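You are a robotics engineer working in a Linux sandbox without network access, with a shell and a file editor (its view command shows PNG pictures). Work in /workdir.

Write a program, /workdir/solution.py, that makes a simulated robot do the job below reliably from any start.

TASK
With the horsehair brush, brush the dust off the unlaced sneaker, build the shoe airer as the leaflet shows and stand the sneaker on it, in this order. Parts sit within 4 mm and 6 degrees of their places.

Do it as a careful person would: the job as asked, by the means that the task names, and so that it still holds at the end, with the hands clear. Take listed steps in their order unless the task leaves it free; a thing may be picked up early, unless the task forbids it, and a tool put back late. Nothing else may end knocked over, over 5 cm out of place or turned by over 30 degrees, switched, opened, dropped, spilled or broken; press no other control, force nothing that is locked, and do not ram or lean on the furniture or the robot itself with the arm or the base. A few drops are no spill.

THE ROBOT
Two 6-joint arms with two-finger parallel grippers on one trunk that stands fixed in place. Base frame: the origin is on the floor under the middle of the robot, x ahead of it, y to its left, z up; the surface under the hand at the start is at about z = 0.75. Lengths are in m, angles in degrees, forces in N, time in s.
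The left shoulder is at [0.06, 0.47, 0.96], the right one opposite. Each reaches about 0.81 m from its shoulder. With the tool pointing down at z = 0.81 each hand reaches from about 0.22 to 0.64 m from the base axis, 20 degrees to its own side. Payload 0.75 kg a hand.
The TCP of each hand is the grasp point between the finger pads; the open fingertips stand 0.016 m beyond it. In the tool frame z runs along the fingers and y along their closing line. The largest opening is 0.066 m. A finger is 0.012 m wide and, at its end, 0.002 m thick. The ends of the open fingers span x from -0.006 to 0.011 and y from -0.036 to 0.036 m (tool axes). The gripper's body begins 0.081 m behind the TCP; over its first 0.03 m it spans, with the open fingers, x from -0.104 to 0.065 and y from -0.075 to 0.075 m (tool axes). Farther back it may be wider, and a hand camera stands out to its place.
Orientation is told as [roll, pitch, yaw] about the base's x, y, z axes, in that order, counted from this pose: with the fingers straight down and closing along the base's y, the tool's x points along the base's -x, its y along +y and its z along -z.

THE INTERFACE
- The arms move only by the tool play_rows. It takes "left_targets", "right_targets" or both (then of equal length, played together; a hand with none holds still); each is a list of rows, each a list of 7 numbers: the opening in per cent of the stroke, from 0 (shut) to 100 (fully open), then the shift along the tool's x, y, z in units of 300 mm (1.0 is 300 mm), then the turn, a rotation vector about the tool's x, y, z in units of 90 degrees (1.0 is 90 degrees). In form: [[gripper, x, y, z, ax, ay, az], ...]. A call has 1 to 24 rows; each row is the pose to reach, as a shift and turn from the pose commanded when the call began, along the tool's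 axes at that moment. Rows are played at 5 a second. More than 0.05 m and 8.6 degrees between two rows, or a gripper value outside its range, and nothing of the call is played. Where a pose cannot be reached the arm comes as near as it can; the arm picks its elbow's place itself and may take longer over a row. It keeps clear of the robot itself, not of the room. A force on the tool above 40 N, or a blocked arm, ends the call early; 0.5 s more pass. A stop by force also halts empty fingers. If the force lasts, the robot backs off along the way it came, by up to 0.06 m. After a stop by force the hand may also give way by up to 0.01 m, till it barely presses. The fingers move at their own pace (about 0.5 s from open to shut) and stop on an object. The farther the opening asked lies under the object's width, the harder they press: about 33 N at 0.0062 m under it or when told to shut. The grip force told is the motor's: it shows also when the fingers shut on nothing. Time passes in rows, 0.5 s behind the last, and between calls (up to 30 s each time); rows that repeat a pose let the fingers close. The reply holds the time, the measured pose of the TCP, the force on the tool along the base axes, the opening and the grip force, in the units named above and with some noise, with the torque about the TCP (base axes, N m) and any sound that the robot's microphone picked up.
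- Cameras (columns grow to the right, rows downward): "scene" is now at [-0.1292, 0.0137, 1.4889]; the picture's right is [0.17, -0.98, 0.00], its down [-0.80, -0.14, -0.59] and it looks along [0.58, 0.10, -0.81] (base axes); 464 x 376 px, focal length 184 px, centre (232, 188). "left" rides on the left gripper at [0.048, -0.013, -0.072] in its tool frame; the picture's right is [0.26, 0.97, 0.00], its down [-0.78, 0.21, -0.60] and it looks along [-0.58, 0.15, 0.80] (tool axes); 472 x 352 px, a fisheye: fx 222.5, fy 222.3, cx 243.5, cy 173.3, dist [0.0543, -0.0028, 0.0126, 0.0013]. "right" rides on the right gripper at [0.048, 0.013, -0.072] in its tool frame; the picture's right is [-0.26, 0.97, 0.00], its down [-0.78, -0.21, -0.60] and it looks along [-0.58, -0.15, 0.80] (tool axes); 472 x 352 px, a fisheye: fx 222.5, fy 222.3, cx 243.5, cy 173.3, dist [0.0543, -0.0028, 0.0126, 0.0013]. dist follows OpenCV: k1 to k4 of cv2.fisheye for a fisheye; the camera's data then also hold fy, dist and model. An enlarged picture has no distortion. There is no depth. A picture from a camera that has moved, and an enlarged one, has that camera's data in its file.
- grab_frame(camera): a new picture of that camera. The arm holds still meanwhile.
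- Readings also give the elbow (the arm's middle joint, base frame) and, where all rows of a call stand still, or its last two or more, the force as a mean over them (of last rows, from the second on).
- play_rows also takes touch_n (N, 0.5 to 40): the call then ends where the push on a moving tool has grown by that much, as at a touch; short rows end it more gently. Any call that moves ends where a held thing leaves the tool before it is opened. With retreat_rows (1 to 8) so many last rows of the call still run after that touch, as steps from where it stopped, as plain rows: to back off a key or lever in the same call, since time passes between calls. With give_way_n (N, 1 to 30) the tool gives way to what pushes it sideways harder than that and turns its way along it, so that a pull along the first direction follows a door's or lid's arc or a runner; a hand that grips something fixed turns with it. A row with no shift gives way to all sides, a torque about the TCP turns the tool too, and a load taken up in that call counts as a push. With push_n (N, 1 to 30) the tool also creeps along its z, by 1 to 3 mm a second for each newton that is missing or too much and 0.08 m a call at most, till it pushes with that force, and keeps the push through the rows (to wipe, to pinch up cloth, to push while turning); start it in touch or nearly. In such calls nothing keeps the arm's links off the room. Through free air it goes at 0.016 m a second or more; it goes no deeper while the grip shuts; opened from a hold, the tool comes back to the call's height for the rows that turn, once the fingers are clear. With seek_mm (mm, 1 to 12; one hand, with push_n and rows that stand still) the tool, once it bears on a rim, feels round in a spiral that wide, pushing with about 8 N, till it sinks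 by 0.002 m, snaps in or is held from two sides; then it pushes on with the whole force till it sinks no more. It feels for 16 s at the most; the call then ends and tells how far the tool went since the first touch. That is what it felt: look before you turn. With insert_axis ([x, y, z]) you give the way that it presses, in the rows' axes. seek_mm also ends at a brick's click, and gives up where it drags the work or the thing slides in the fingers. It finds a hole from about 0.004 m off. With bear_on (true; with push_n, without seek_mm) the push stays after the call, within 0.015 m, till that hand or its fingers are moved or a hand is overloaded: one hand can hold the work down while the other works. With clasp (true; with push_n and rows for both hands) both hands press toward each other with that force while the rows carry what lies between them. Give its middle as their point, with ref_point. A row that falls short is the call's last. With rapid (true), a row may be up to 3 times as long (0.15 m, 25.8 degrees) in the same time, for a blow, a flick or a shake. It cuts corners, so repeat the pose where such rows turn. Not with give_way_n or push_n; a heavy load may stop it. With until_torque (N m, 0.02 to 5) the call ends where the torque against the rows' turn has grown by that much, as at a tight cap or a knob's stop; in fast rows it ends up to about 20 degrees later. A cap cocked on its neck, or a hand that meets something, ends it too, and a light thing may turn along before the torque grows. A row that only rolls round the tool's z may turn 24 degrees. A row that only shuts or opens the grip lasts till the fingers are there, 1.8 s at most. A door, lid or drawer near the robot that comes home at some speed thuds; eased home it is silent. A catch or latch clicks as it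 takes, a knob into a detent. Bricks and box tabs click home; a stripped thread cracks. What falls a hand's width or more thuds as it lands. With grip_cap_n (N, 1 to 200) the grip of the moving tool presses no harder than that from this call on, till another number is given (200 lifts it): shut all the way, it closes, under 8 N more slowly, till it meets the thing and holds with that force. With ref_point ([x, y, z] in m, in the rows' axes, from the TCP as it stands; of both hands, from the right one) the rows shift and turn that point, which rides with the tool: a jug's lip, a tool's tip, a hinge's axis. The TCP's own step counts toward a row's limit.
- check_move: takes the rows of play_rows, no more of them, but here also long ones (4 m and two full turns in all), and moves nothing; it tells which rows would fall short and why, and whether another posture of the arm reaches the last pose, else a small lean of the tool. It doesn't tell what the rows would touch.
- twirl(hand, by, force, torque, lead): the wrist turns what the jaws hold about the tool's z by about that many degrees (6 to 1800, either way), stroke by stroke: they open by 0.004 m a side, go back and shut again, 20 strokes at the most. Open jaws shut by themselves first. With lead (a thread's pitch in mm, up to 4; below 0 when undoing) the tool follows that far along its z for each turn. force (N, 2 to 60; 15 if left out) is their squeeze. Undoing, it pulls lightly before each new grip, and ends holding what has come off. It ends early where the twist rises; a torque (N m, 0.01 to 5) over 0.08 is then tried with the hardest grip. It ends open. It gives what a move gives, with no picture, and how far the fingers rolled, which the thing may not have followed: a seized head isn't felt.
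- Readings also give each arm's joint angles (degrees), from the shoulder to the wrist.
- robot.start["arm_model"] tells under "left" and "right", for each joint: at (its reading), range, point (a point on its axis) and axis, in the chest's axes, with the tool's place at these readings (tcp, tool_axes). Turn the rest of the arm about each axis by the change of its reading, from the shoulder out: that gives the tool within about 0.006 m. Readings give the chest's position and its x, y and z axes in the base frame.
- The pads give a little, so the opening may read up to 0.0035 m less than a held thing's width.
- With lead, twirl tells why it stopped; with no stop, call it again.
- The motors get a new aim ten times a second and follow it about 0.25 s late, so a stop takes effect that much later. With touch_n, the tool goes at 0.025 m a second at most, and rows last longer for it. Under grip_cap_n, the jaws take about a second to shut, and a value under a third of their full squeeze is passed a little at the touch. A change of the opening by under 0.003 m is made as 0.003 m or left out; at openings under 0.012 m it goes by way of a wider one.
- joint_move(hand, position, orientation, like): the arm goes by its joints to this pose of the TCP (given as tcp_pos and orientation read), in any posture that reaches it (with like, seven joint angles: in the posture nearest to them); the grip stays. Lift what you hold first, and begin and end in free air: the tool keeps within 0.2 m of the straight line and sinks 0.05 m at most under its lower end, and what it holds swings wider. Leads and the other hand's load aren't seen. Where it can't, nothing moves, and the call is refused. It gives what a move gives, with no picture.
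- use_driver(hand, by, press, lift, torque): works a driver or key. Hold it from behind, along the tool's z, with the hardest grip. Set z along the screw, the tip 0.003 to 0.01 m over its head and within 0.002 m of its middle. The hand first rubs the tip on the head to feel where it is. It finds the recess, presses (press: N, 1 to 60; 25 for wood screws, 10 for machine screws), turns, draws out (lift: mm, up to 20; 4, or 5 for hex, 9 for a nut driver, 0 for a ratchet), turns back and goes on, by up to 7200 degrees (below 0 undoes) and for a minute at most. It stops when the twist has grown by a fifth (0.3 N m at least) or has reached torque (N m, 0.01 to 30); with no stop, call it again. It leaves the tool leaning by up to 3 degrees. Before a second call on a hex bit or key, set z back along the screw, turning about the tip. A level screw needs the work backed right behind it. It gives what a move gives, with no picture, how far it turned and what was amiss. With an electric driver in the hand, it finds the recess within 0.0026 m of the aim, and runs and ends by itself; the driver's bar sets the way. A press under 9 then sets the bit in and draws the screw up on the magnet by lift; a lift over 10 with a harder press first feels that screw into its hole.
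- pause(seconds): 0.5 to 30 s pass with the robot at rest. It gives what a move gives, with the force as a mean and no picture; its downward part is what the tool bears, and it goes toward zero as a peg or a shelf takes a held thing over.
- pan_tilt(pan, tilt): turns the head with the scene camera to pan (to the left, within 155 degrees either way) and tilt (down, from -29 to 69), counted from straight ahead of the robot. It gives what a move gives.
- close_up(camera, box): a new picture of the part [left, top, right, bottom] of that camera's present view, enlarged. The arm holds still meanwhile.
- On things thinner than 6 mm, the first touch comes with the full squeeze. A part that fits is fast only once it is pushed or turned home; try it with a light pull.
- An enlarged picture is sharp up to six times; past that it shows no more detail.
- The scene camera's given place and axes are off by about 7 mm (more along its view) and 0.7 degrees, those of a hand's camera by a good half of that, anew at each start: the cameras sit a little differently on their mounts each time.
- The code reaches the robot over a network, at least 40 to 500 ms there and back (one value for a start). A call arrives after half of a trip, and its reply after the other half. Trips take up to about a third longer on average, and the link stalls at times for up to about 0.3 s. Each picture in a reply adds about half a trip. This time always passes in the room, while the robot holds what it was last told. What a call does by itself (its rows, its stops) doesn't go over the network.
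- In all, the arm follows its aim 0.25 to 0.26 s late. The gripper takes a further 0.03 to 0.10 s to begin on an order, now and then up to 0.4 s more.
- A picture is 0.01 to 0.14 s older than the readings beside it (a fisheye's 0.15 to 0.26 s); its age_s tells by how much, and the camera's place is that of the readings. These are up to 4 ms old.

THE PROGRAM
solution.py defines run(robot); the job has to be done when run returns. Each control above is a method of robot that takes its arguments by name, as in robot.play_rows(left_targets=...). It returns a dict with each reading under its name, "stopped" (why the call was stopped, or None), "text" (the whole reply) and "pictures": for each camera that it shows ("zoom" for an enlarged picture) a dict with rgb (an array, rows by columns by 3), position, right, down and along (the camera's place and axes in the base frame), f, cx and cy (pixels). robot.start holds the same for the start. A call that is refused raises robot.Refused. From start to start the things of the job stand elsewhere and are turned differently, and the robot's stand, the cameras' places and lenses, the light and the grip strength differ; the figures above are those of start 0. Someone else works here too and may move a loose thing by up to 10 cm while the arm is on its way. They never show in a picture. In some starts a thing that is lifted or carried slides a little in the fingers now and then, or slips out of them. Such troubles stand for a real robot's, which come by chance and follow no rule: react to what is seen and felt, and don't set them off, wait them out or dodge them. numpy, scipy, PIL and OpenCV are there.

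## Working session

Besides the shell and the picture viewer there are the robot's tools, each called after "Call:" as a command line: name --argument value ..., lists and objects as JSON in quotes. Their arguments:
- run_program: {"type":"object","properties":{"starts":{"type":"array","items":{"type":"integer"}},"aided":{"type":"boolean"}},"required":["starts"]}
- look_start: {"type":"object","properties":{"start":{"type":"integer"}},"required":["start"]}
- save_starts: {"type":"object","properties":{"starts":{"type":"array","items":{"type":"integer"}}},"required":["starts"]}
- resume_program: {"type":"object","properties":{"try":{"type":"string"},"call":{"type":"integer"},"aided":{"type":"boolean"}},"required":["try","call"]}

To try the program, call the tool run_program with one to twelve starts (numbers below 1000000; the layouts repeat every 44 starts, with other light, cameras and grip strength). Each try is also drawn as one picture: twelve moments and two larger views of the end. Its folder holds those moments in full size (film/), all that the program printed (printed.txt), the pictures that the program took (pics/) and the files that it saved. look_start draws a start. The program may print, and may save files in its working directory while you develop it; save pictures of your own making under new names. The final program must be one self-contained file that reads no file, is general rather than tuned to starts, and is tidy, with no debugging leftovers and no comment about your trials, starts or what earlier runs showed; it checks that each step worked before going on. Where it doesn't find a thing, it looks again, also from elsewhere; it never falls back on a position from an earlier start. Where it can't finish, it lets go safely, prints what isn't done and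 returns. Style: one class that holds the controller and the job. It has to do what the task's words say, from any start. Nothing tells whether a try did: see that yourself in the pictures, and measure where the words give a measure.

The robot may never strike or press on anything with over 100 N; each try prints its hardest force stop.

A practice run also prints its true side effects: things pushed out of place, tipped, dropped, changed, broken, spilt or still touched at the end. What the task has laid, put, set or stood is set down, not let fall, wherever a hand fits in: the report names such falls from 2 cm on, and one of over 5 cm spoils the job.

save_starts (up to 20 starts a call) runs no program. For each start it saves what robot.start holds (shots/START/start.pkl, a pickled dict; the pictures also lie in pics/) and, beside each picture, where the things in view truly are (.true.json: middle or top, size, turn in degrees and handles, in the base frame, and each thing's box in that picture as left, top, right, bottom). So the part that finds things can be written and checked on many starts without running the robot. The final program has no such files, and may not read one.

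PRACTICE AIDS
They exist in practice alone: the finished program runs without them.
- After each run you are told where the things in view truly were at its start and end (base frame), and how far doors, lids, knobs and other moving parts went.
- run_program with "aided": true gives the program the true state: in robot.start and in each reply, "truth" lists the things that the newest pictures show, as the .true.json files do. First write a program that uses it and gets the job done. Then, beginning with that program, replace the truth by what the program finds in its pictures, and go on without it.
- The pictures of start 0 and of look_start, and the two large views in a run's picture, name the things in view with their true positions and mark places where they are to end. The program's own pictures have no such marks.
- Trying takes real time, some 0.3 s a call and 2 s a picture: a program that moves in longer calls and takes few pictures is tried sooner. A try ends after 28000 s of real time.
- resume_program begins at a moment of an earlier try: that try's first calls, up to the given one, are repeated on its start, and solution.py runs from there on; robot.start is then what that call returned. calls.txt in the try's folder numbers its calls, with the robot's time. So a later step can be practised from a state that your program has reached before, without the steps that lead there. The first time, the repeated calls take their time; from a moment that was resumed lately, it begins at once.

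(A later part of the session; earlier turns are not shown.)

```bash
cd /workdir && cat src/a_head.py src/b_shapes.py src/c_parts.py
```

```text
"""Brush the dust off the unlaced sneaker, build the shoe airer, stand the sneaker on it.

The arms' readings are some millimetres and degrees off, so every grasp and every placing is
measured: shape models of the things are fitted to the edges in the scene camera's and the hand
cameras' pictures. The joints have friction, so the hands are brought to a pose by a servo on the
joint readings. Lengths are in metres, poses are 4 x 4 matrices.
"""
import itertools
import math
from types import SimpleNamespace as Record

import cv2
import numpy as np
from scipy import ndimage
from scipy.spatial.transform import Rotation

MM = 0.001
DEG = math.pi / 180


# ---------------------------------------------------------------- poses and frames

def turn(vector):
    """Rotation matrix of a rotation vector."""
    return cv2.Rodrigues(np.asarray(vector, float))[0]


def turn_of(matrix):
    """Rotation vector of a rotation matrix or a pose."""
    return Rotation.from_matrix(matrix[:3, :3]).as_rotvec()


def pose(place=(0, 0, 0), axes=None):
    result = np.eye(4)
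    result[:3, 3] = place
    if axes is not None:
        result[:3, :3] = axes
    return result


def shift(x=0.0, y=0.0, z=0.0):
    return pose((x, y, z))


def spin(x=0.0, y=0.0, z=0.0):
    """A turn about x, then y, then z, in degrees."""
    return pose(axes=turn((0, 0, z * DEG)) @ turn((0, y * DEG, 0)) @ turn((x * DEG, 0, 0)))


def inverse(a):
    return pose(-a[:3, :3].T @ a[:3, 3], a[:3, :3].T)


def apply(a, points):
    return np.asarray(points, float) @ a[:3, :3].T + a[:3, 3]


def gap(a, b):
    """Shift and turn, along the common axes, that lead from pose a to pose b."""
    return np.r_[b[:3, 3] - a[:3, 3], turn_of(b[:3, :3] @ a[:3, :3].T)]


def moved(a, step):
    return pose(a[:3, 3] + step[:3], turn(step[3:]) @ a[:3, :3])


def nearest_axes(rows):
    """The rotation matrix nearest to three axes."""
    left, _, right = np.linalg.svd(np.array(rows, float).T)
    return left @ right


def yaw_of(a):
    return math.atan2(a[1, 0], a[0, 0]) / DEG


def norm(vectors):
    return np.linalg.norm(vectors, axis=-1)


def unit(vectors):
    return vectors / (norm(vectors)[..., None] + 1e-12)


def frame(at=None, parent=None, shape=None, **more):
    """A node in the tree of frames: a thing, a tool or a camera. It equals only itself."""
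    return Record(key=object(), at=np.eye(4) if at is None else at, parent=parent, shape=shape, **more)


def make_thing(name, *shapes, **more):
    """A loose thing: a frame with its first shape, on which its other shapes hang."""
    thing = frame(None, None, shapes[0], name=name, **more)
    thing.corners = np.vstack([shape.corners for shape in shapes])
    thing.parts = [thing] + [frame(None, thing, shape) for shape in shapes[1:]]
    return thing


def world(node):
    return node.at if node.parent is None else world(node.parent) @ node.at


def hangs_on(node, other):
    return node is not None and (node is other or hangs_on(node.parent, other))


def attach(node, parent):
    """Hang a frame on another parent and leave it where it is."""
    at = world(node)
    node.parent, node.at = parent, at if parent is None else inverse(world(parent)) @ at


def spread(shifts, turns):
    """Doubt about a pose along its own axes, from millimetres and degrees."""
    return np.diag(np.r_[np.broadcast_to(shifts, 3) * MM, np.broadcast_to(turns, 3) * DEG])


# ---------------------------------------------------------------- shapes

BEECH, PINE, SLATE, WALNUT = (220, 176, 118), (180, 152, 108), (75, 71, 62), (88, 60, 40)


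def block(x, y, z):
    """The 8 corners of a box, from its ranges in millimetres."""
    return np.array(list(itertools.product(x, y, z)), float) * MM


def wedge(low, high):
    """The 8 corners of a block between two level rectangles, each (x range, y range, z) in mm."""
    return np.array([(end[0][i], end[1][j], end[2]) for i in (0, 1) for j in (0, 1)
                     for end in (low, high)], float) * MM


def loft(low, high):
    """Blocks between two rings, each a list of stations (x, right y, left y, z) in mm."""
    rings = np.array([low, high], float) * MM
    return [np.array([ring[k + i, [0, 1 + j, 3]] for i in (0, 1) for j in (0, 1) for ring in rings])
            for k in range(len(low) - 1)]


def reach_into(planes, points):
    """How far points lie outside the nearest block (negative: inside)."""
    return (np.einsum('mfk,nk->nmf', planes[..., :3], points) - planes[..., 3]).max(2).min(1)


def make_shape(blocks, colour=None, pitch=8 * MM):
    """A union of convex blocks: their faces, and points along its edges."""
    corners = np.array(blocks)
    cube = corners.reshape(-1, 2, 2, 2, 3)
    planes = []
    for axis, end in itertools.product((1, 2, 3), (0, 1)):
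        face = cube.take(end, axis)
        normal = unit(np.cross(face[:, 1, 1] - face[:, 0, 0], face[:, 1, 0] - face[:, 0, 1]))
        middle = face.mean((1, 2))
        normal *= np.sign(((middle - corners.mean(1)) * normal).sum(1))[:, None]
        planes.append(np.c_[normal, (normal * middle).sum(1)])
    planes, points, tangents = np.stack(planes, 1), [], []
    for axis in (1, 2, 3):
        for a, b in zip(cube.take(0, axis).reshape(-1, 3), cube.take(1, axis).reshape(-1, 3)):
            count = round(norm(b - a) / pitch)
            points += [a + (b - a) * (k + 0.5) / count for k in range(count)]
            tangents += [unit(b - a)] * count
    points, tangents = np.array(points), np.array(tangents)
    across = unit(np.cross(tangents, (0.31, 0.52, 0.83)))
    filled = sum(reach_into(planes, points + 0.1 * MM * (
        math.cos(a) * across + math.sin(a) * np.cross(tangents, across))) < 0
        for a in np.arange(12) * math.pi / 6)
    keep = np.flatnonzero(filled % 6)
    keep = keep[np.sort(np.unique(np.round(points[keep] / MM, 1), axis=0, return_index=True)[1])]
    corners = corners.reshape(-1, 3)
    return Record(planes=planes, points=points[keep], tangents=tangents[keep], pitch=pitch,
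                  corners=corners, bounds=np.stack([corners.min(0), corners.max(0)]), colour=colour)


def distance(a, b, enough):
    """How far two things are apart (negative: they overlap), but no more than is enough."""
    between = inverse(world(a)) @ world(b)
    for one, other, at in ((a, b, between), (b, a, inverse(between))):
        low, high = one.shape.bounds + np.array([[-1], [1]]) * max(enough, 0)
        corners = apply(at, other.shape.corners)
        if (corners.max(0) < low).any() or (corners.min(0) > high).any():
            break
        points = apply(at, other.shape.points)
        near = points[((points > low) & (points < high)).all(1)]
        if len(near):
            enough = min(enough, reach_into(one.shape.planes, near).min())
    return enough


def overlap(a, b):
    """Whether the core of one thing lies in another."""
    core = 0.7 * a.shape.points + 0.3 * a.shape.corners.mean(0)
    return reach_into(b.shape.planes, apply(inverse(world(b)) @ world(a), core[::3])).min() < 0


def misplaced(thing, goal):
    """How far a thing's corners are from where they should be, along each of the goal's axes."""
    corners = thing.shape.corners
    return np.abs(apply(inverse(goal) @ world(thing), corners) - corners).max(0)


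def foot_blocks():
    blocks = [block((-75, 75), (-135, 135), (0, 4))]
    for x, s in itertools.product((-58, 58), (-1, 1)):
        blocks += [block((x + s * 4.7, x + s * 8.5), (-130, 130), (4, 18)),
                   block((x - 4.7, x + 4.7), (s * 125.9, s * 130), (4, 18))]
    return blocks + [block((-49.5, 49.5), (s * 129.3, s * 132.7), (4, 12.4)) for s in (-1, 1)]


def side_blocks():
    """A side stands along y with its low end at +y: seven teeth with six notches between them."""
    cuts = [124.8] + [y + s * 8.25 for y, _ in NOTCHES for s in (1, -1)] + [-124.8]
    blocks = []
    for k, (high, low) in enumerate(zip(cuts, cuts[1:])):
        corners = block((-4, 4), (low, high), (0, NOTCHES[k // 2][1] if k % 2 else 1))
        if k % 2 == 0:
            corners[1::2, 2] = 60.5 * MM - 0.138 * corners[1::2, 1]
        blocks.append(corners)
    return blocks


def sneaker_shapes():
    """Sole, upper, collar with tongue, eyelets and the dark inside; the toe points along x."""
    tread, welt, waist, top = SNEAKER_RINGS
    collar = loft([(-127, 0, 10, 92), (-120, 0, 23, 88), (-108, 18, 33, 80), (-87, 28, 39, 75),
                   (-55, 33, 40, 80), (-32, 36, 39, 93), (-18, 37, 40, 99)],
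                  [(-127, 0, 11, 103), (-113, 0, 23, 105), (-106, 17, 32, 93), (-85, 25, 39, 81),
                   (-58, 30, 43, 88), (-37, 31, 44, 105), (-19, 33, 42, 109)])
    tongue = loft([(-26, -29, 33, 98), (-20, -30, 30, 105)], [(-42, -25, 25, 124), (-40, -23, 24, 123)])
    eyelets = [block((x - 3.2, x + 3.2), (s * y - 2.6, s * y + 2.6), (z - 2, z + 2.5)) for s in (1, -1)
               for x, y, z in ((51, 22, 67), (35, 29, 72), (18, 34, 78), (3, 38, 86), (-13, 41, 96))]
    inside = loft(*(top[1:6] * (1, 0.8, 0.8, 1) + (0, 0, 0, z) for z in (-3, 2)))
    return [make_shape(blocks, colour, 2.5 * MM) for blocks, colour in (
        (loft(tread, welt), (230, 215, 192)),
        (loft(welt, waist) + loft(waist, top), (195, 184, 158)),
        (collar + [b * (1, -1, 1) for b in collar] + tongue, (93, 97, 100)),
        (eyelets, (40, 40, 42)), (inside, (32, 35, 38)))]


# Level cuts through the sneaker from its tread to its collar, as stations from heel to toe.
SNEAKER_RINGS = np.array([
    [(-134, -10, 11, 6), (-127, -24, 25, 4), (-110, -36, 37, 1), (-86, -39, 40, 1),
     (-55, -40, 38, 1), (-20, -43, 38, 2), (15, -49, 47, 1), (50, -53, 54, 1),
     (80, -48, 52, 3), (107, -32, 41, 7), (122, -14, 28, 12), (131, -2, 13, 15)],
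    [(-132, -8, 8, 30), (-125, -23, 23, 31), (-110, -34, 35, 31), (-86, -37, 38, 30),
     (-55, -37, 36, 30), (-20, -40, 36, 27), (15, -47, 44, 22), (50, -50, 51, 19),
     (80, -45, 49, 21), (106, -31, 42, 25), (122, -15, 28, 28), (130, 0, 13, 29)],
    [(-133, -9, 9, 60), (-126, -23, 22, 60), (-110, -35, 33, 60), (-86, -40, 37, 58),
     (-55, -44, 39, 54), (-20, -48, 42, 55), (15, -49, 46, 51), (50, -49, 49, 46),
     (80, -42, 47, 44), (105, -28, 36, 41), (118, -11, 24, 39), (126, 0, 14, 37)],
    [(-132, -7, 7, 87), (-124, -18, 18, 90), (-108, -28, 29, 82), (-86, -34, 34, 74),
     (-55, -39, 38, 80), (-20, -40, 39, 99), (15, -35, 33, 81), (50, -22, 21, 69),
     (78, -17, 19, 62), (101, -11, 16, 58), (114, -3, 12, 50), (123, 2, 8, 44)]])
NOTCHES = [(110 - 44 * k, 34.3 + 6.07 * k) for k in range(6)]  # y and floor height on a side, mm
SLOT_X, SLOT_FLOOR = 58 * MM, 4 * MM
BOARD_THICKNESS = 6 * MM

FOOT = make_shape(foot_blocks(), SLATE, 3 * MM)
SIDE = make_shape(side_blocks(), BEECH, 2 * MM)
SLAT = make_shape([block((-72, 72), (-7.5, 7.5), (0, 15))], BEECH, 2 * MM)
HEEL_STOP = make_shape([block((-72, 72), (-7.5, 7.5), (0, 42))], WALNUT, 2 * MM)
BOARD = make_shape([block((-117.5, 117.5), (-405, 405), (-6, 0))], PINE, 5 * MM)
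CLEATS = make_shape([block((x + s * 5.2, x + s * 12.4), (y - 11.7, y + 11.7), (0, 12))
                     for x in (-50, 50) for y in (205, 345) for s in (-1, 1)], BEECH, 2 * MM)
BRUSH = [make_shape([block((-53, 53), (-19, 19), (23.5, 42))], (190, 123, 52), 3 * MM),
         make_shape([block((-51.5, 51.5), (-17, 17), (0, 23.5))], (48, 30, 18), 3 * MM)]
SNEAKER = sneaker_shapes()
# Room that the hands keep out of, seen from the board: the leaflet and the other shoe care things.
KEEP_OUT = make_shape([wedge(((-100, 100), (-840, -413), -6), ((80, 100), (-840, -413), 262)),
                       block((155, 400), (-358, -202), (-6, 145)),
                       block((132, 160), (-330, -226), (-6, 105)),
                       block((135, 600), (-900, -530), (-6, 250)),
                       block((480, 700), (-530, 500), (-6, 250))], pitch=15 * MM)
PLATFORM = make_shape([block((-300, 178), (-600, 600), (770, 842))], pitch=20 * MM)
TABLE = make_shape([block((-200, 1200), (-1000, 1000), (700, 750))], (148, 99, 74), 0.2)

FINGERS = [make_shape([wedge(((-0.9, 9.4), (0.3 * s, 1.4 * s), 17.9), ((-18, 19), (4.8 * s, 23.9 * s), -32)),
                       wedge(((-18, 19), (4.8 * s, 23.9 * s), -32), ((-26.4, 22), (7.3 * s, 20 * s), -55))],
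                      (45, 45, 45), 1.5 * MM) for s in (1, -1)]
KNUCKLES = [make_shape([wedge(((-8, 22), (5 * s, 24 * s), -33), ((-20, 30), (6 * s, 27 * s), -48)),
                        block((-20, 30), (6 * s, 27 * s), (-82, -48))]) for s in (1, -1)]
PALM = make_shape([block((-30, 30), (-75, 75), (-112, -74)),
                   block((-104, -30), (-25, 25), (-135, -83)),
                   block((-32, 32), (-32, 32), (-225, -112))])
CAMERA_POD = make_shape([block((30, 65), (-24, 24), (-92, -66))])
FOREARM = make_shape([block((-20, 130), (-40, 40), (-35, 35)),
                      block((130, 330), (-25, 25), (-25, 25))], pitch=20 * MM)
```

```bash
cd /workdir && cat src/d_fit.py src/e_arm.py
```

```text
# ---------------------------------------------------------------- pictures and model fitting

HUES = np.float32([[0.5, 3, 1.5], [0.5, -3, 1.5], [0.5, 0, -3]])  # weighs hue over brightness


def make_view(picture, camera, own=()):
    """A picture with its lens, its camera's frame, its gradients and things only it shows."""
    rgb = np.asarray(picture['rgb'], np.float32)
    soft = cv2.GaussianBlur(rgb, (0, 0), 0.7)
    return Record(camera=camera, own=list(own), rgb=rgb, f=picture['f'], dist=picture.get('dist'),
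                  focal=np.array([picture['f'], picture.get('fy', picture['f'])]),
                  centre=np.array([picture['cx'], picture['cy']]) - 0.5,
                  slopes=[cv2.Sobel(soft, -1, k, 1 - k, ksize=3, scale=1 / 8) for k in (1, 0)],
                  level=cv2.GaussianBlur(rgb.mean(2), (0, 0), 2) + 25)


def camera_pose(picture):
    return pose(picture['position'], nearest_axes([picture[k] for k in ('right', 'down', 'along')]))


def project(view, points):
    """Pixels of points in the base frame, and whether the picture covers them."""
    local = apply(inverse(world(view.camera)), points)
    radius = norm(local[..., :2]) + 1e-12
    angle = np.arctan2(radius, local[..., 2])
    if view.dist is None:
        out = np.tan(np.minimum(angle, 1.3))
    else:
        out = angle * np.polyval([*view.dist[::-1], 1], np.minimum(angle, 1.3) ** 2)
    pixels = local[..., :2] * (out / radius)[..., None] * view.focal + view.centre
    size = np.array(view.rgb.shape[1::-1])
    return pixels, (angle < 1.08) & ((pixels > 2) & (pixels < size - 3)).all(-1)


def sample(image, pixels):
    return cv2.remap(image, pixels.astype(np.float32), None, cv2.INTER_LINEAR,
                     borderMode=cv2.BORDER_REPLICATE)


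def cast(origin, rays, things):
    """Distance, index of the thing and face normal where each ray first meets a thing."""
    depth, index = np.full(len(rays), np.inf), np.full(len(rays), -1)
    normals = np.zeros((len(rays), 3))
    for k, thing in enumerate(things):
        at, planes = world(thing), thing.shape.planes
        start, ways = apply(inverse(at), origin), rays @ at[:3, :3]
        ends = (thing.shape.bounds - start)[:, None] / (ways + 1e-12)
        near = np.flatnonzero(ends.min(0).max(1) < np.minimum(ends.max(0).min(1), depth))
        rate = (ways[near] @ planes[..., :3].reshape(-1, 3).T).reshape(len(near), len(planes), 6)
        rate[rate == 0] = 1e-12
        length = (planes[..., 3] - planes[..., :3] @ start) / rate
        entry = np.where(rate < 0, length, -np.inf)
        first = entry.max(2)
        leave = np.where(rate > 0, length, np.inf).min(2)
        first[(first > leave) | (first < 0)] = np.inf
        rows, best = np.arange(len(near)), first.argmin(1)
        face = planes[best, entry[rows, best].argmax(1), :3]
        hit = first[rows, best] < depth[near]
        depth[near[hit]], index[near[hit]] = first[rows, best][hit], k
        normals[near[hit]] = face[hit] @ at[:3, :3].T
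    return depth, index, normals


def tones(things, index, normals):
    """The colours to expect where rays have met things; not a number where that isn't known."""
    colours = np.array([thing.shape.colour or (np.nan,) * 3 for thing in things] + [(np.nan,) * 3])
    return colours[index] * (0.7 + 0.3 * normals[..., 2:])


def visible_edges(view, things, wanted):
    """The edge points of the wanted things that a view shows, with the contrast to expect."""
    eye, things = world(view.camera)[:3, 3], things + view.own
    ranks = np.array([wanted.index(thing) if thing in wanted else -1 for thing in things] + [-1])
    found = [np.zeros((0, 7))]
    for thing, rank in zip(things, ranks):
        if rank >= 0:
            at, shape = world(thing), thing.shape
            points, tangents = apply(at, shape.points), shape.tangents @ at[:3, :3].T
            spacing = shape.pitch * view.f * norm(np.cross(unit(points - eye), tangents))
            share = np.minimum(1, spacing / norm(points - eye) / 5)
            keep = project(view, points)[1] & (np.arange(len(points)) * 0.618034 % 1 < share)
            found.append(np.c_[points, tangents, np.full(len(points), rank)][keep])
    points, tangents, owner = np.split(np.vstack(found), [3, 6], axis=1)
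    owner = owner[:, 0].astype(int)
    away = norm(points - eye)
    aside = unit(np.cross(points - eye, tangents)) * (away / view.f)[:, None]
    depth, index, normals = (a.reshape(2, len(points), *a.shape[1:]) for a in cast(
        eye, unit(np.vstack([points - 1.3 * aside, points + 1.3 * aside]) - eye), things))
    tone = tones(things, index, normals)
    flat = (index[0] == index[1]) & ((normals[0] * normals[1]).sum(1) > 0.9)
    side, rows = (ranks[index[1]] == owner).astype(int), np.arange(len(points))
    keep = (depth.min(0) > away * (1 - 6 / view.f) - MM) & (ranks[index[side, rows]] == owner) & ~flat
    contrast = (tone[1] - tone[0]) / (tone.mean((0, 2))[:, None] + 25)
    # A shadow can turn a somewhat brighter ground into a darker one: there only the hue counts.
    ratio, grey = tone[side, rows].sum(1) / tone[1 - side, rows].sum(1), unit(tone.sum(0))
    shaded = (index[0] != index[1]) & (normals[1 - side, rows, 2] > 0.98) & (abs(ratio - 0.75) < 0.25)
    contrast = np.nan_to_num(contrast - grey * (shaded * (contrast * grey).sum(1))[:, None])
    return Record(points=points[keep], tangents=tangents[keep], aside=aside[keep],
                  owner=owner[keep], contrast=contrast[keep], side=side[keep],
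                  tone=tone[side, rows][keep])


def edge_peaks(view, pixels, normals, contrast, span):
    """Offsets and strengths of the four best colour steps across each model edge."""
    offsets = np.arange(-span, span + 1.0)
    line = pixels[:, None] + offsets[:, None] * normals[:, None]
    along = normals[:, None, ::-1] * (1, -1)
    slope = sum(sample(image, line + k * along) * normals[:, axis, None, None]
                for axis, image in enumerate(view.slopes) for k in (-1.5, 0, 1.5)) / 3
    signed = (norm(contrast) > 0.2)[:, None]
    answer = np.where(signed, (slope * unit(contrast)[:, None]).sum(2), norm(slope))
    before, here, after = answer[:, :-2], answer[:, 1:-1], answer[:, 2:]
    strength = np.maximum(here, 0) / sample(view.level, line)[:, 1:-1]
    strength *= (here >= before) & (here > after)
    place = offsets[1:-1] + (after - before) / (2 * np.maximum(2 * here - before - after, 1e-6))
    best = np.argsort(-strength * np.exp(-(offsets[1:-1] / span) ** 2), axis=1)[:, :4]
    strength = np.take_along_axis(strength, best, 1)
    expected = np.where(signed, 0.03 + 0.04 * norm(contrast)[:, None], 0.06)
    return (np.take_along_axis(place, best, 1).clip(-span, span),
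            strength ** 2 / (strength ** 2 + expected ** 2), signed[:, 0])


def linearise(views, things, wanted, free, doubt):
    """Edge offsets in all views, and how they change with the free frames' parameters."""
    parts = []
    for view in views:
        edges = visible_edges(view, things, wanted)
        if not len(edges.points):
            continue
        pixels = project(view, edges.points)[0]
        rate = np.stack([project(view, edges.points + 1e-5 * axis)[0] - pixels
                         for axis in np.eye(3)], 2) / 1e-5
        normals = unit(np.einsum('nik,nk->ni', rate, edges.tangents))[:, ::-1] * (1, -1)
        pull = np.einsum('ni,nik->nk', normals, rate)
        sign = np.sign((pull * edges.aside).sum(1))[:, None]
        normals, pull = normals * sign, pull * sign
        columns = []
        for node, scale in free:
            at = world(node)
            moves = np.array([hangs_on(thing, node) for thing in wanted], float)[edges.owner]
            moves -= hangs_on(view.camera, node)
            lever = np.cross(edges.points - at[:3, 3], pull)
            columns.append(np.c_[pull @ at[:3, :3], lever @ at[:3, :3]] @ scale * moves[:, None])
        slope = np.hstack(columns)
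        span = int(np.clip(2.5 * doubt * np.percentile(norm(slope), 90), 5, 60))
        parts.append((slope, *edge_peaks(view, pixels, normals, edges.contrast, span), edges.owner))
    return [np.concatenate(column) for column in zip(*parts)]


def fit(views, things, wanted, free, tries=1):
    """Move the free frames, each given as (frame, spread), till the models meet the pictures.

    Several guesses are drawn from the spreads and annealed side by side. The result tells for
    each wanted thing how many clear edge points it should show and how many of them were met, and
    what doubt is left.
    """
    homes = [node.at for node, _ in free]
    cuts = np.cumsum([scale.shape[1] for _, scale in free])
    state, identity = np.zeros(cuts[-1]), np.eye(cuts[-1])
    result = Record(met=np.zeros(len(wanted)), count=np.zeros(len(wanted)), support=0)
    for doubt, count in ((1.0, tries), (0.1, 1), (0.0, 1)):
        measured = linearise(views, things, wanted, free, doubt)
        if not measured:
            return result
        slope, places, strengths, signed, owner = measured
        weight = np.where(signed, 0.3, 0.15)
        steps = np.random.default_rng(0).normal(size=(count, len(state)))
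        steps[0] = 0
        widest = np.clip(doubt * np.median(norm(slope)) * (0.3 if count > 1 else 0.7), 1.2, 8)
        for width in np.geomspace(widest, 0.8, 10 if doubt else 5):
            errors = places - (steps @ slope.T)[..., None]
            belief = strengths * np.exp(-0.5 * (errors / width) ** 2)
            total = belief.sum(2) + 0.1
            normal = (slope.T * (weight * (1 - 0.1 / total))[:, None]) @ slope / width ** 2
            force = (weight * (belief * errors).sum(2) / total) @ slope / width ** 2
            steps += np.linalg.solve(normal + identity, (force - state - steps)[..., None])[..., 0]
        scores = np.log(total / 0.1) @ weight - 0.5 * norm(state + steps) ** 2
        best = scores.argmax()
        state += steps[best]
        for (node, scale), home, part in zip(free, homes, np.split(state, cuts[:-1])):
            node.at = home @ moved(np.eye(4), scale @ part)
    met = (strengths * (np.abs(errors[best]) < 1.3)).max(1) > 0.3
    result.met, result.count = (np.bincount(owner, a, len(wanted)) for a in (met & signed, signed))
    rates = slope[:, :2].T ** 2 * signed
    spare = 2 * rates.max()
    result.support = ((rates @ met + spare) / (rates.sum(1) + spare + 1e-9)).min()
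    left = np.linalg.inv(normal[best] + identity)
    result.doubt = [scale @ left[end - scale.shape[1]:end, end - scale.shape[1]:end] @ scale.T
                    for (_, scale), end in zip(free, cuts)]
    return result


def search(view, things, thing, extent, grain, yaws, count):
    """The likeliest poses of a thing that stands within an extent of where it is put, with scores.

    The picture is mapped onto level planes. There the colours and the steps in colour that the
    model should show at its edges are compared, for each place and each turn.
    """
    home, eye = thing.at, world(view.camera)[:3, 3]
    centre, size = home[:3, 3], np.round(np.array(extent) / grain).astype(int)
    border = round((norm(thing.shape.corners).max() + 0.04) / grain)
    cells = np.stack(np.meshgrid(*(np.arange(-n - border, n + border + 1) for n in size), [0],
                                 indexing='ij'), -1)[:, :, 0] * grain
    soft = cv2.GaussianBlur(view.rgb, (0, 0), 0.5 * grain * view.f / norm(centre - eye))
    levels = centre + np.arange(0.008, 0.14, 0.016)[:, None] * (0, 0, 1)
    planes = [np.log(sample(soft, project(view, level + cells)[0]) + 25) for level in levels]
    rays = unit(levels[0] + cells[::7, ::7].reshape(-1, 3) - eye)
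    expected = np.log(tones(things, *cast(eye, rays, things)[1:]) + 25)
    light = np.nanmedian(planes[0][::7, ::7].reshape(-1, 3) - expected, axis=0)
    scores = np.zeros((len(yaws), *2 * size + 1), np.float32)
    for score, yaw in zip(scores, yaws):
        thing.at = pose(centre, spin(z=yaw)[:3, :3] @ home[:3, :3])
        edges = visible_edges(view, things, thing.parts)
        for k in np.linspace(0, len(edges.side) - 1, 80 if len(edges.side) else 0).astype(int):
            level = np.abs(levels[:, 2] - edges.points[k, 2]).argmin()
            rays = edges.points[k] + np.outer((0, 1), edges.aside[k]) - eye
            spot, beside = (eye - centre + rays * (levels[level] - eye)[2] / rays[:, 2:])[:, :2] / grain
            starts = np.round(spot + border + np.outer((-1.5, 1.5), unit(beside - spot))).astype(int)
            seen = [planes[level][a:a + len(score), b:b + score.shape[1]] for a, b in starts]
            weights = np.float32(edges.contrast[k] / (0.04 + 0.3 * norm(edges.contrast[k]) ** 2))
            wrong = (seen[edges.side[k]] - np.float32(light + np.log(edges.tone[k] + 25))) @ HUES
            score += np.clip((seen[1] - seen[0]) @ weights, -0.5, 1) + np.maximum(1 - norm(wrong), -0.5)
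    thing.at, places = home, []
    for _ in range(count):
        k, row, column = np.unravel_index(scores.argmax(), scores.shape)
        x, y = (np.array([row, column]) - size) * grain
        places.append((scores.max() / 160, pose(centre + (x, y, 0), spin(z=yaws[k])[:3, :3] @ home[:3, :3])))
        near = np.abs(np.sin((np.array(yaws) - yaws[k]) * DEG)) < 0.4
        scores[near, max(row - 8, 0):row + 9, max(column - 8, 0):column + 9] = -np.inf
    return places


# ---------------------------------------------------------------- arms

JOINTS = [0, 1, 3, 4, 5, 6]  # the model's third joint is fixed
DOWN = spin(y=180)
STROKE = 66 * MM
REACH = 0.597  # shoulder to wrist, short of a straight elbow
FRICTION = np.array([0.12, 0.72, 0.36, 0.15, 0.22, 0.12]) * DEG  # how far a joint trails its aim
SAG = np.array([0, 3.2, 1.0, 0, 0, 0]) * DEG  # per metre of lever
# What the readings may be off by: joint offsets, bending per metre of lever, a part that changes
# with the posture, and the place of the base.
ERRORS = np.r_[np.array([1, 1, 1, 2, 2, 2]) * DEG, [1.5 * DEG] * 6,
               [1.2 * MM] * 3, [0.35 * DEG] * 3, [8 * MM] * 3]
PASSING = slice(12, 18)
WRIST_FLIP = np.array([0, 0, 0, 1, 0, 1]) * math.pi


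def reading(reply, name):
    return pose(reply[name + '_tcp_pos']) @ spin(*reply[name + '_orientation']) @ DOWN


def make_arm(start, name):
    """An arm's joint axes from the robot's own description, its body and its state."""
    model = start['arm_model'][name]
    chest = pose(start['chest position'], np.array(start['chest axes']).T)
    rows = {key: np.array(model[key], float)[JOINTS] for key in ('at', 'range', 'point', 'axis')}
    tool, home = frame(reading(start, name)), rows['at'] * DEG
    mount = inverse(tool.at) @ camera_pose(start['pictures'][name])
    arm = Record(name=name, home=home, limits=rows['range'] * DEG,
                 home_tool=chest @ pose(model['tcp'], nearest_axes(model['tool_axes'])),
                 points=apply(chest, rows['point']), axes=unit(rows['axis'] @ chest[:3, :3].T),
                 tool=tool, mount=mount, camera=frame(mount, tool), pod=frame(None, tool, CAMERA_POD),
                 fingers=[frame(None, tool, shape) for shape in FINGERS], forearm=frame(shape=FOREARM),
                 joints=home, aim=home, trail=np.zeros(6),
                 errors=np.zeros(len(ERRORS)), doubt=np.diag(ERRORS ** 2),
                 opening=STROKE, width=STROKE, held=None, hold=frame(None, tool))
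    arm.body = arm.fingers + [frame(None, *pair) for pair in zip(arm.fingers, KNUCKLES)]
    arm.body += [frame(None, tool, PALM), arm.forearm]
    return arm


def forward(arm, joints):
    """The tool's pose as the motors tell it, its Jacobian and the places of the joints."""
    axes, place, points, ways = np.eye(3), np.zeros(3), [], []
    for point, axis, angle in zip(arm.points, arm.axes, joints - arm.home):
        points.append(axes @ point + place)
        ways.append(axes @ axis)
        axes = axes @ turn(axis * angle)
        place = points[-1] - axes @ point
    tool, points, ways = pose(place, axes) @ arm.home_tool, np.array(points), np.array(ways)
    return tool, np.vstack([np.cross(ways, tool[:3, 3] - points).T, ways.T]), points


def error_rates(jacobian):
    """How the tool's pose changes with each of the ERRORS."""
    return np.hstack([jacobian, jacobian * jacobian[2], np.eye(6), np.eye(6, 3)])


def true_forward(arm, joints):
    """The same with the errors that the pictures have shown."""
    tool, jacobian, points = forward(arm, joints + arm.errors[:6])
    return moved(tool, error_rates(jacobian)[:, 6:] @ arm.errors[6:]), jacobian, points


def solve(model, arm, target, joints):
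    """Joint angles near the given ones at which a model of the arm meets the target, or None."""
    for _ in range(20):
        tool, jacobian, _ = model(arm, joints)
        error = gap(tool, target)
        if np.abs(error).max() < 2e-5:
            return joints
        step = np.linalg.solve(jacobian.T @ jacobian + 1e-6 * np.eye(6), jacobian.T @ error)
        joints = joints + step * min(1, 0.5 / np.abs(step).max())
    return None


def wrist_of(arm, tool):
    """Where the wrist is, seen from the shoulder."""
    return apply(tool @ inverse(arm.home_tool), arm.points[4]) - arm.points[1]


def stretch(arm, tool):
    """How far the wrist is from the shoulder; the readings' errors shift it a little."""
    return norm(wrist_of(arm, tool) - arm.errors[-3:])


def joints_for(arm, target):
    """The elbow-up posture for a pose of the tool, or None if it is out of reach."""
    if not 0.2 < stretch(arm, target) < REACH + 3 * MM:
        return None
    joints = arm.home.copy()
    then, now = (complex(*wrist_of(arm, tool)[:2]) for tool in (arm.home_tool, target))
    joints[0] += np.angle(now / then) * arm.axes[0, 2]
    tool, jacobian, _ = forward(arm, joints)
    joints[5] += turn_of(target @ inverse(tool)) @ jacobian[3:, 5]
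    joints = solve(true_forward, arm, target, joints)
    if joints is not None and math.sin(joints[4]) < 0:
        joints = solve(true_forward, arm, target, joints * (1, 1, 1, 1, -1, 1) + WRIST_FLIP)
    if joints is None:
        return None
    joints = (joints + math.pi) % math.tau - math.pi
    inside = np.minimum(joints - arm.limits[:, 0], arm.limits[:, 1] - joints).min() > 5 * DEG
    return joints if inside and joints[4] > 12 * DEG else None


def effort(arm, joints):
    """A cost for a posture: far from the present one, with a straight wrist or a straight elbow."""
    reach = stretch(arm, true_forward(arm, joints)[0])
    return np.abs(joints - arm.joints).max() / 3 + 0.7 / math.sin(joints[4]) + max(0, reach - 0.55) / 0.03


def drawn_in(arm, target):
    """The pose moved level toward the shoulder, as far as it lies out of reach."""
    wrist = wrist_of(arm, target) - arm.errors[-3:]
    excess = norm(wrist[:2]) - math.sqrt(max(REACH ** 2 - wrist[2] ** 2, 0.05))
    return shift(*-max(excess, 0) * unit(wrist[:2])) @ target


def path_through(arm, joints, corners, pace):
    """Postures, a row apart, along straight lines through poses; None if one is out of reach."""
    path = [joints]
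    for corner in corners:
        first, last = path[-1], joints_for(arm, corner)
        if last is None:
            return None
        start = true_forward(arm, first)[0]
        step, swing = gap(start, corner), np.abs(last - first).max()
        count = math.ceil(max(norm(step[:3]) / pace, norm(step[3:]) / 0.08, swing / 0.08, 1))
        for share in np.arange(1, count) / count:
            target, guess = moved(start, step * share), first + (last - first) * share
            if swing > math.pi / 2:
                target[:3, :3] = true_forward(arm, guess)[0][:3, :3]
            path.append(solve(true_forward, arm, drawn_in(arm, target), guess))
            if path[-1] is None or np.abs(path[-1] - path[-2]).max() > 0.3:
                return None
        path.append(last)
    return path[1:]


def set_body(arm, joints, width):
    """Put the arm's frames in a posture."""
    arm.tool.at, jacobian, points = true_forward(arm, joints)
    for finger, side in zip(arm.fingers, (1, -1)):
        finger.at = shift(y=side * width / 2)
    back, across = unit(points[2] - points[4]), jacobian[3:, 2]
    arm.forearm.at = pose(points[4], nearest_axes([back, across, np.cross(back, across)]))


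def set_joints(arm, told):
    """Follow a reading of the tool's pose; what was learned about the last posture fades."""
    joints = solve(forward, arm, told, arm.joints)
    keep = np.ones(len(ERRORS))
    keep[PASSING] = math.exp(-norm(joints - arm.joints) / 0.6 - 0.01)
    arm.errors *= keep
    arm.doubt = arm.doubt * np.outer(keep, keep) + np.diag(ERRORS ** 2 * (1 - keep ** 2))
    arm.joints = joints
    set_body(arm, joints, arm.width)


def tool_rates(arm):
    """The error rates along the tool's own axes."""
    tool, jacobian, _ = true_forward(arm, arm.joints)
    return np.kron(np.eye(2), tool[:3, :3].T) @ error_rates(jacobian)


def learn(arm, doubt_left):
    """Kalman update of the arm's errors, after a fit has moved its tool frame."""
    step = gap(np.eye(4), inverse(true_forward(arm, arm.joints)[0]) @ arm.tool.at)
    rates = tool_rates(arm)
    before = rates @ arm.doubt @ rates.T
    gain = arm.doubt @ rates.T @ np.linalg.inv(before)
    arm.errors += gain @ step
    arm.doubt -= gain @ (before - doubt_left) @ gain.T


def lead(arm, joints, trail):
    """How far the motors' aim has to be ahead of the joints, for friction and weight."""
    return FRICTION * trail + SAG * forward(arm, joints)[1][2]
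```

```bash
cd /workdir && cat src/f_kinds.py src/g_control.py src/h_see.py
```

```text
# ---------------------------------------------------------------- how the things are found and held

TABLE_TOP, BOARD_TOP = 0.75, 0.756
FINGERTIP = shift(4.2 * MM, 0, 17.9 * MM)


def grasps_along(site, offsets, tilts):
    """Tool poses, each with a cost, that close across a site's x axis with the fingertips at it."""
    return [(abs(offset) / 40 + (tilt / 25) ** 2,
             site @ shift(offset * MM, 0, 5 * MM * math.sin(abs(tilt) * DEG)) @ spin(y=tilt)
             @ spin(z=flip) @ DOWN @ inverse(FINGERTIP))
            for offset, tilt, flip in itertools.product(offsets, tilts, (0, 180))]


# ground: the height it stands at; sharpness: the share of its edges that a good fit meets; grain
# and yaws: the steps of a search; width and gape: the fingers' opening on it and round it.
PLAY = spread([3, 0.4, 2.5], [0.7, 3, 0.5])
FIXTURE_KIND = dict(ground=BOARD_TOP, sharpness=0.9, grain=4 * MM, yaws=range(-45, 46, 5))
SIDE_KIND = dict(ground=BOARD_TOP, sharpness=0.85, grain=3 * MM, yaws=range(0, 360, 4),
                 width=8 * MM, gape=26 * MM, depth=35 * MM, play=PLAY, turns=[0],
                 grasps=grasps_along(shift(z=34 * MM) @ spin(z=90), (-15, 0), range(-30, 31, 10)))
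SLAT_KIND = dict(ground=BOARD_TOP, sharpness=0.92, grain=2 * MM, yaws=range(0, 180, 4),
                 width=15 * MM, gape=27 * MM, depth=12 * MM, play=PLAY, turns=[0, 180],
                 grasps=grasps_along(shift(z=3.5 * MM), (-26, -13, 0, 13, 26), range(-40, 41, 10)))
HEEL_STOP_KIND = dict(SLAT_KIND, sharpness=0.85, gape=30 * MM, depth=22 * MM,
                      grasps=grasps_along(shift(z=20 * MM), (-26, -13, 0, 13, 26), range(-40, 41, 10)))
BRUSH_KIND = dict(ground=TABLE_TOP, sharpness=0.8, grain=3 * MM, yaws=range(0, 180, 8),
                  width=39 * MM, gape=58 * MM, depth=21 * MM, play=PLAY, turns=[0, 180],
                  grasps=grasps_along(shift(z=21 * MM), (-15, 0, 15), range(-40, 41, 10)))
PINCHES = {side: grasps_along(shift(-66 * MM, side * 37.5 * MM, 62 * MM) @ spin(z=4 * side), [0], (-20, -10, 0))
           for side in (-1, 1)}
SNEAKER_KIND = dict(ground=TABLE_TOP, sharpness=0.68, grain=4 * MM, yaws=range(0, 360, 8),
                    width=7 * MM, gape=34 * MM, depth=30 * MM, play=spread([3, 1, 2.5], [2, 3, 2]),
                    turns=[0], grasps=PINCHES[-1] + PINCHES[1])


# ---------------------------------------------------------------- the dusty part of the sneaker

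def upper_at(along, up):
    """Points on the sneaker's upper. along counts the stations from the heel by the right side
    round the toe; up is 0 at the sole, 1 at half height, 2 at the top and 3 on the middle line."""
    rings = SNEAKER_RINGS[1:] * MM
    loop = np.concatenate([rings[..., [0, 1, 3]], rings[:, ::-1, [0, 2, 3]]], 1)
    grid = np.concatenate([loop, (loop[-1:] + loop[-1:, ::-1]) / 2 + (0, 0, 2 * MM)])
    return np.stack([ndimage.map_coordinates(grid[..., k], np.broadcast_arrays(up, along), order=1,
                                             mode='grid-wrap') for k in range(3)], -1)


def make_patch(side, along, up):
    """A part of the upper: a zigzag over it, the normals on that, its axes and spots to watch."""
    along = np.array(along) if side < 0 else 23 - np.array(along[::-1])
    outline = upper_at(np.linspace(*along, 9), np.linspace(*up, 9)[:, None])
    height, length = (norm(np.diff(outline, axis=k)).sum(k).max() for k in (0, 1))
    steps = (15 * MM, 7 * MM) if length > height else (7 * MM, 15 * MM)
    grid = np.array(np.meshgrid(np.linspace(*along, round(length / steps[0]) + 1),
                                np.linspace(*up, round(height / steps[1]) + 1)))
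    grid = grid if length > height else grid.swapaxes(1, 2)
    grid[:, 1::2] = grid[:, 1::2, ::-1]
    u, v = grid.reshape(2, -1)
    ahead, above = upper_at(u + 0.6, v) - upper_at(u - 0.6, v), upper_at(u, v + 0.2) - upper_at(u, v - 0.2)
    normals = unit(np.cross(ahead, above))
    out = unit(normals.mean(0))
    level = unit(np.cross(np.cross(out, ahead.mean(0)), out))
    return Record(key=object(), side=side, points=upper_at(u, v), normals=normals,
                  axes=np.array([level, np.cross(out, level), out]).T,
                  spots=outline[1:-1, 1:-1].reshape(-1, 3))


def make_patches():
    """Heel, quarter, wall, front wall, shoulder, toe wall, toe and vamp, on either side."""
    return [make_patch(side, along, up) for side in (-1, 1) for along, up in (
        ((-1.0, 1.2), (0.25, 1.8)), ((1.0, 3.2), (0.25, 1.8)), ((2.8, 5.4), (0.25, 1.75)),
        ((4.8, 7.8), (0.25, 1.1)), ((4.8, 8.0), (1.0, 1.6)), ((7.3, 9.6), (0.3, 1.4)),
        ((9.0, 12.0), (0.35, 1.7)), ((7.8, 9.8), (1.4, 2.8)))]


def brush_poses(patch):
    """Poses of the brush, each with a cost, that put one corner of its bristles at the origin."""
    for roll, pitch, flip in itertools.product((-25, 20), (-18, 18), (0, 180)):
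        at = pose(axes=patch.axes) @ spin(roll, pitch) @ spin(z=flip)
        corner = min(BRUSH[1].corners, key=lambda corner: apply(at, corner) @ patch.axes[:, 2])
        yield 2 * (1 - at[2, 2]), at @ shift(*-corner)


# ---------------------------------------------------------------- the controller and the job

PARKED = {'left': shift(0.28, 0.66, 1.08) @ spin(z=40) @ DOWN,
          'right': shift(0.33, -0.55, 1.13) @ spin(z=-40) @ DOWN}
ON_TABLE = spread([3, 3, 0], [0, 0, 2])
STAND_OFF = 45 * MM
HEAD_DOUBT = spread([4, 4, 10], 0.45)


class ShoeCare:
    """The controller and the job. A step that goes wrong raises RuntimeError."""

    def __init__(self, robot):
        self.robot = robot
        self.arms = [make_arm(robot.start, name) for name in ('left', 'right')]
        self.head = frame()
        self.board = make_thing('board', BOARD, CLEATS, **FIXTURE_KIND)
        self.foot = make_thing('foot', FOOT, **FIXTURE_KIND)
        self.sides = [make_thing('side', SIDE, **SIDE_KIND) for _ in range(2)]
        self.heel_stop = make_thing('heel stop', HEEL_STOP, **HEEL_STOP_KIND)
        self.slats = [make_thing('slat', SLAT, **SLAT_KIND) for _ in range(5)]
        self.brush = make_thing('brush', *BRUSH, **BRUSH_KIND)
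        self.sneaker = make_thing('sneaker', *SNEAKER, **SNEAKER_KIND)
        self.table = frame(shape=TABLE)
        self.room = [self.table, frame(shape=PLATFORM)]
        self.known = []
        self.read(robot.start)

    # ------------------------------------------------------------ moving

    def read(self, reply):
        for arm in self.arms:
            arm.width = reply[arm.name + '_gripper_width']
            arm.force = np.array(reply[arm.name + '_force'])
            arm.joints, before = np.array(reply[arm.name + '_joint angles'])[JOINTS] * DEG, arm.joints
            if norm(arm.joints - before) < 1:
                arm.joints = before
            set_joints(arm, reading(reply, arm.name))

    def drive(self, arm, path, rest=0, **options):
        """Play postures as rows, each with its lead. Tells whether the arm went all the way."""
        start, old_trail = arm.joints, arm.trail
        bias = arm.aim - start - lead(arm, start, old_trail)
        place, trail, aims = start, old_trail, []
        for joints in path:
            moves = np.abs(joints - place) > 0.04 * DEG
            place, trail = np.where(moves, joints, place), np.where(moves, np.sign(joints - place), trail)
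            if not aims and np.abs(trail - old_trail).max() > 1:
                aims.append(start + bias + lead(arm, start, trail))
            aims.append(place + bias + lead(arm, place, trail))
        if not self.play(arm, aims + aims[-1:] * rest, **options):
            arm.trail = np.sign(arm.joints - start)
            return False
        arm.trail = trail
        return True

    def play(self, arm, aims, **options):
        """Send the motors' aims as rows, and keep track of what is commanded."""
        for first in range(0, len(aims), 24):
            part, start = aims[first:first + 24], arm.joints
            back = inverse(forward(arm, arm.aim)[0])
            steps = [gap(np.eye(4), back @ forward(arm, aim)[0]) for aim in part]
            rows = [[100 * arm.opening / STROKE, *step[:3] / 0.3, *step[3:] / (90 * DEG)]
                    for step in steps]
            reply = self.robot.play_rows(**{arm.name + '_targets': np.array(rows).tolist()}, **options)
            self.read(reply)
            if reply['stopped']:
                arm.aim = arm.joints + lead(arm, arm.joints, np.sign(arm.joints - start))
                return False
            arm.aim = part[-1]
        return True

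    def go(self, arm, *corners, pace=25 * MM, **options):
        """Take the tool along straight lines through poses."""
        path = path_through(arm, arm.joints, corners, pace)
        if path is None:
            raise RuntimeError('a pose is out of reach')
        return self.drive(arm, path, **options)

    def feel(self, arm, target):
        """Go slowly to a pose, or as far as a touch lets. Friction can feign a touch."""
        for _ in range(3):
            start = arm.tool.at
            if self.go(arm, target, pace=5 * MM, touch_n=10) or norm(gap(start, arm.tool.at)[:3]) < 2 * MM:
                break

    def grip(self, arm, opening, rows=3):
        arm.opening = opening
        self.play(arm, [arm.aim] * rows)

    def clearance(self, arm, joints, width, spared=(), enough=25 * MM):
        """The least gap between an arm, with what it holds, and all else. The fingers and their
        load may come near the spared things."""
        set_body(arm, joints, width)
        load = arm.held.parts if arm.held else []
        moving = arm.body + [arm.pod] + load
        for other in self.in_sight():
            if other not in moving:
                for part in moving:
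                    if not (other in spared and part in arm.fingers + load):
                        enough = distance(part, other, enough)
        set_body(arm, arm.joints, arm.width)
        return enough

    def route(self, arm, target):
        """Postures that lead up, across and down to a pose, as low as is safe; or None."""
        start, width = arm.tool.at, max(arm.width, arm.opening)
        lowest, highest = sorted((start[2, 3], target[2, 3]))
        for level in np.arange(min(highest, lowest + 0.06), 1.2, 0.02):
            path = [arm.joints]
            corners = [drawn_in(arm, shift(z=max(level - end[2, 3], 0)) @ end) for end in (start, target)]
            for corner, margin in zip(corners + [target], (-np.inf, 20 * MM, 2 * MM)):
                leg = path_through(arm, path[-1], [corner], 35 * MM)
                if leg is None or any(self.clearance(arm, joints, width) < margin
                                      for joints in leg + path[-1:]):
                    break
                path += leg
            else:
                return path[1:]
        return None

    def travel(self, arm, target):
        path = self.route(arm, target)
        if path is None:
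            raise RuntimeError('no free way for the %s hand' % arm.name)
        if not self.drive(arm, path):
            raise RuntimeError('the %s hand was stopped on its way' % arm.name)

    def park(self, arm):
        """Take a hand out of the other one's way and out of the scene camera's view."""
        if norm(gap(arm.tool.at, PARKED[arm.name])[:3]) > 0.04:
            self.travel(arm, PARKED[arm.name])

    # ------------------------------------------------------------ looking

    def hand_view(self, arm):
        picture = self.robot.grab_frame(camera=arm.name)['pictures'][arm.name]
        set_joints(arm, camera_pose(picture) @ inverse(arm.mount))
        return make_view(picture, arm.camera)

    def head_view(self, points):
        """The scene camera's enlarged picture of some points."""
        pixels = project(self.overview, points)[0]
        size = np.array(self.overview.rgb.shape[1::-1])
        half = size * np.clip((np.ptp(pixels, axis=0) / size).max(), 1 / 6, 0.99) / 2
        middle = np.clip((pixels.min(0) + pixels.max(0)) / 2, half, size - half)
        reply = self.robot.close_up(camera='scene', box=np.r_[middle - half, middle + half].tolist())
        return make_view(reply['pictures']['zoom'], self.head)

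    def view_of(self, thing, margin=10 * MM):
        corners = apply(world(thing), thing.corners)
        return self.head_view(np.vstack([corners + step for step in block((-1, 1), (-1, 1), (0, 1)) / MM * margin]))

    def in_sight(self):
        return (self.room + [part for thing in self.known for part in thing.parts]
                + [part for arm in self.arms for part in arm.body])

    def measure(self, views, thing, loose, arm=None, tries=24, least=0.6):
        """Fit the loose frames, and an arm's tool, to the views. Tells how well the thing's edges
        were met, from 0 to 1; where that is too little, nothing changes and it tells 0."""
        free = list(loose)
        if arm:
            rates = tool_rates(arm)
            free.append((arm.tool, np.linalg.cholesky(rates @ arm.doubt @ rates.T)))
        homes = [node.at for node, _ in free]
        wanted = [part for other in self.known for part in other.parts] + (arm.fingers if arm else [])
        result = fit(views, self.in_sight(), wanted, free, tries)
        own = [part in thing.parts for part in wanted]
        share = min(result.met[own].sum() / max(result.count[own].sum(), 20), result.support + 0.1)
        if share < least * thing.sharpness:
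            for (node, _), home in zip(free, homes):
                node.at = home
            return 0
        if arm:
            learn(arm, result.doubt[-1])
        return share / thing.sharpness

    def calibrate_camera(self, arm):
        """Find how the hand's camera sits on its mount, from the fingers at two openings."""
        views = []
        for opening in (STROKE / 3, STROKE):
            self.grip(arm, opening, 5)
            views.append(self.hand_view(arm))
            for part in arm.body[:4]:
                views[-1].own.append(frame(inverse(arm.tool.at) @ world(part), arm.tool, part.shape))
        fingers = views[0].own[:2] + views[1].own[:2]
        result = fit(views, [self.table], fingers, [(arm.camera, spread([2.5, 2.5, 5], 0.3))], 64)
        if result.met.sum() < 0.4 * result.count.sum():
            arm.camera.at = arm.mount
        return result

    def calibrate_arm(self, arm):
        """Learn the errors of an arm's readings from views of the foot in unlike postures."""
        side, seen = math.copysign(1, arm.points[0, 1]), 0
        for roll, pitch, yaw in ((0, 0, 0), (-35, 0, 70), (0, -35, -50), (-15, 15, -20), (-15, -15, 30)):
            target = drawn_in(arm, world(self.foot) @ shift(0, 0, 0.17)
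                              @ spin(side * roll, pitch) @ spin(z=side * yaw) @ DOWN)
            if self.route(arm, target):
                self.travel(arm, target)
                seen += self.measure([self.hand_view(arm)], self.foot, [], arm, tries=96, least=0.75) > 0
            if seen == 3:
                return self.park(arm)
        raise RuntimeError('the %s hand does not see the foot' % arm.name)

    def survey(self):
        """Find the board with the foot and the sides, and with them the scene camera's place."""
        self.read(self.robot.pan_tilt(pan=0, tilt=55))
        picture = self.robot.grab_frame(camera='scene')['pictures']['scene']
        self.head.at = camera_pose(picture)
        self.overview = make_view(picture, self.head)
        self.foot.at = shift(0.42, 0.05, BOARD_TOP)
        places = search(self.overview, [frame(shape=TABLE), frame(self.foot.at, None, BOARD), self.foot],
                        self.foot, (0.2, 0.35), 5 * MM, range(-12, 13, 4), 3)
        self.known = [self.board, self.foot] + self.sides
        for thing, x, y in zip(self.known[1:], (0, -0.05, 0.05), (0, 0.275, 0.275)):
            thing.parent, thing.at = self.board, shift(x, y)
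        for _, self.board.at in places:
            views = [self.head_view(apply(self.board.at, block((-130, 130), (y - 160, y + 160), (0, 50))))
                     for y in (280, 0, -280)]
            loose = [(self.board, spread([8, 8, 0], [0, 0, 1])), (self.head, HEAD_DOUBT)]
            loose += [(thing, spread([1, 1.5, 0], [0, 0, 0.3])) for thing in self.known[1:]]
            if self.measure(views, self.foot, loose, tries=64):
                self.room.append(frame(None, self.board, KEEP_OUT))
                return
        raise RuntimeError('the board with the foot was not found')

    def spot(self, view, group, centre, extent):
        """Search a view for like things that are not known; those found become known."""
        first = group[0]
        first.parent, first.at = None, shift(*centre[:2], first.ground)
        things, places = self.in_sight() + first.parts, []
        for score, first.at in search(view, things, first, extent, first.grain, first.yaws,
                                      3 + 2 * len(group)):
            if not any(overlap(first, other) for other in self.known):
                for scale, tries in ((2, 32), (1, 1)):
                    result = fit([view], things, first.parts, [(first, scale * ON_TABLE)], tries)
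                share = result.met.sum() / max(result.count.sum(), 20) / first.sharpness
                if min(share, result.support / first.sharpness) > 0.75:
                    places.append((share + score, first.at))
        missing = list(group)
        for _, at in sorted(places, key=lambda place: -place[0]):
            if missing:
                missing[0].parent, missing[0].at = None, at
                if not any(overlap(missing[0], other) for other in self.known):
                    self.known.append(missing.pop(0))
        return missing

    def find(self, group, centre, extent):
        """Find like things round a centre; failing that, round the places next to it."""
        self.known = [thing for thing in self.known if thing not in group]
        reach = np.array(extent) + np.abs(group[0].shape.corners).max()
        for step in ((0, 0), (0, 1), (0, -1), (1, 0), (-1, 0), (1, 1), (1, -1), (-1, 1), (-1, -1)):
            middle = np.r_[centre[:2] + 1.5 * np.array(step) * extent, TABLE_TOP]
            view = self.head_view(middle + block((-1, 1), (-1, 1), (0, 1)) / MM * (*reach, 0.03))
            group = self.spot(view, group, middle, extent)
            if not group:
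                return
        raise RuntimeError('the %s was not found' % group[0].name)

    def find_all(self):
        board = world(self.board)
        self.find(self.slats, apply(board, (0.01, -0.26, 0)), (0.1, 0.13))
        self.find([self.heel_stop], apply(board, (0.01, -0.32, 0)), (0.1, 0.1))
        self.find([self.brush], apply(board, (0.2, -0.1, 0)), (0.1, 0.12))
        self.find([self.sneaker], apply(board, (0.25, 0.15, 0)), (0.12, 0.16))

    def refresh(self, thing):
        """Measure a thing with the scene camera, and search for it if it has been moved."""
        if not self.measure([self.view_of(thing)], thing, [(thing, ON_TABLE)], least=0.75):
            self.find([thing], world(thing)[:3, 3], (0.12, 0.12))
```

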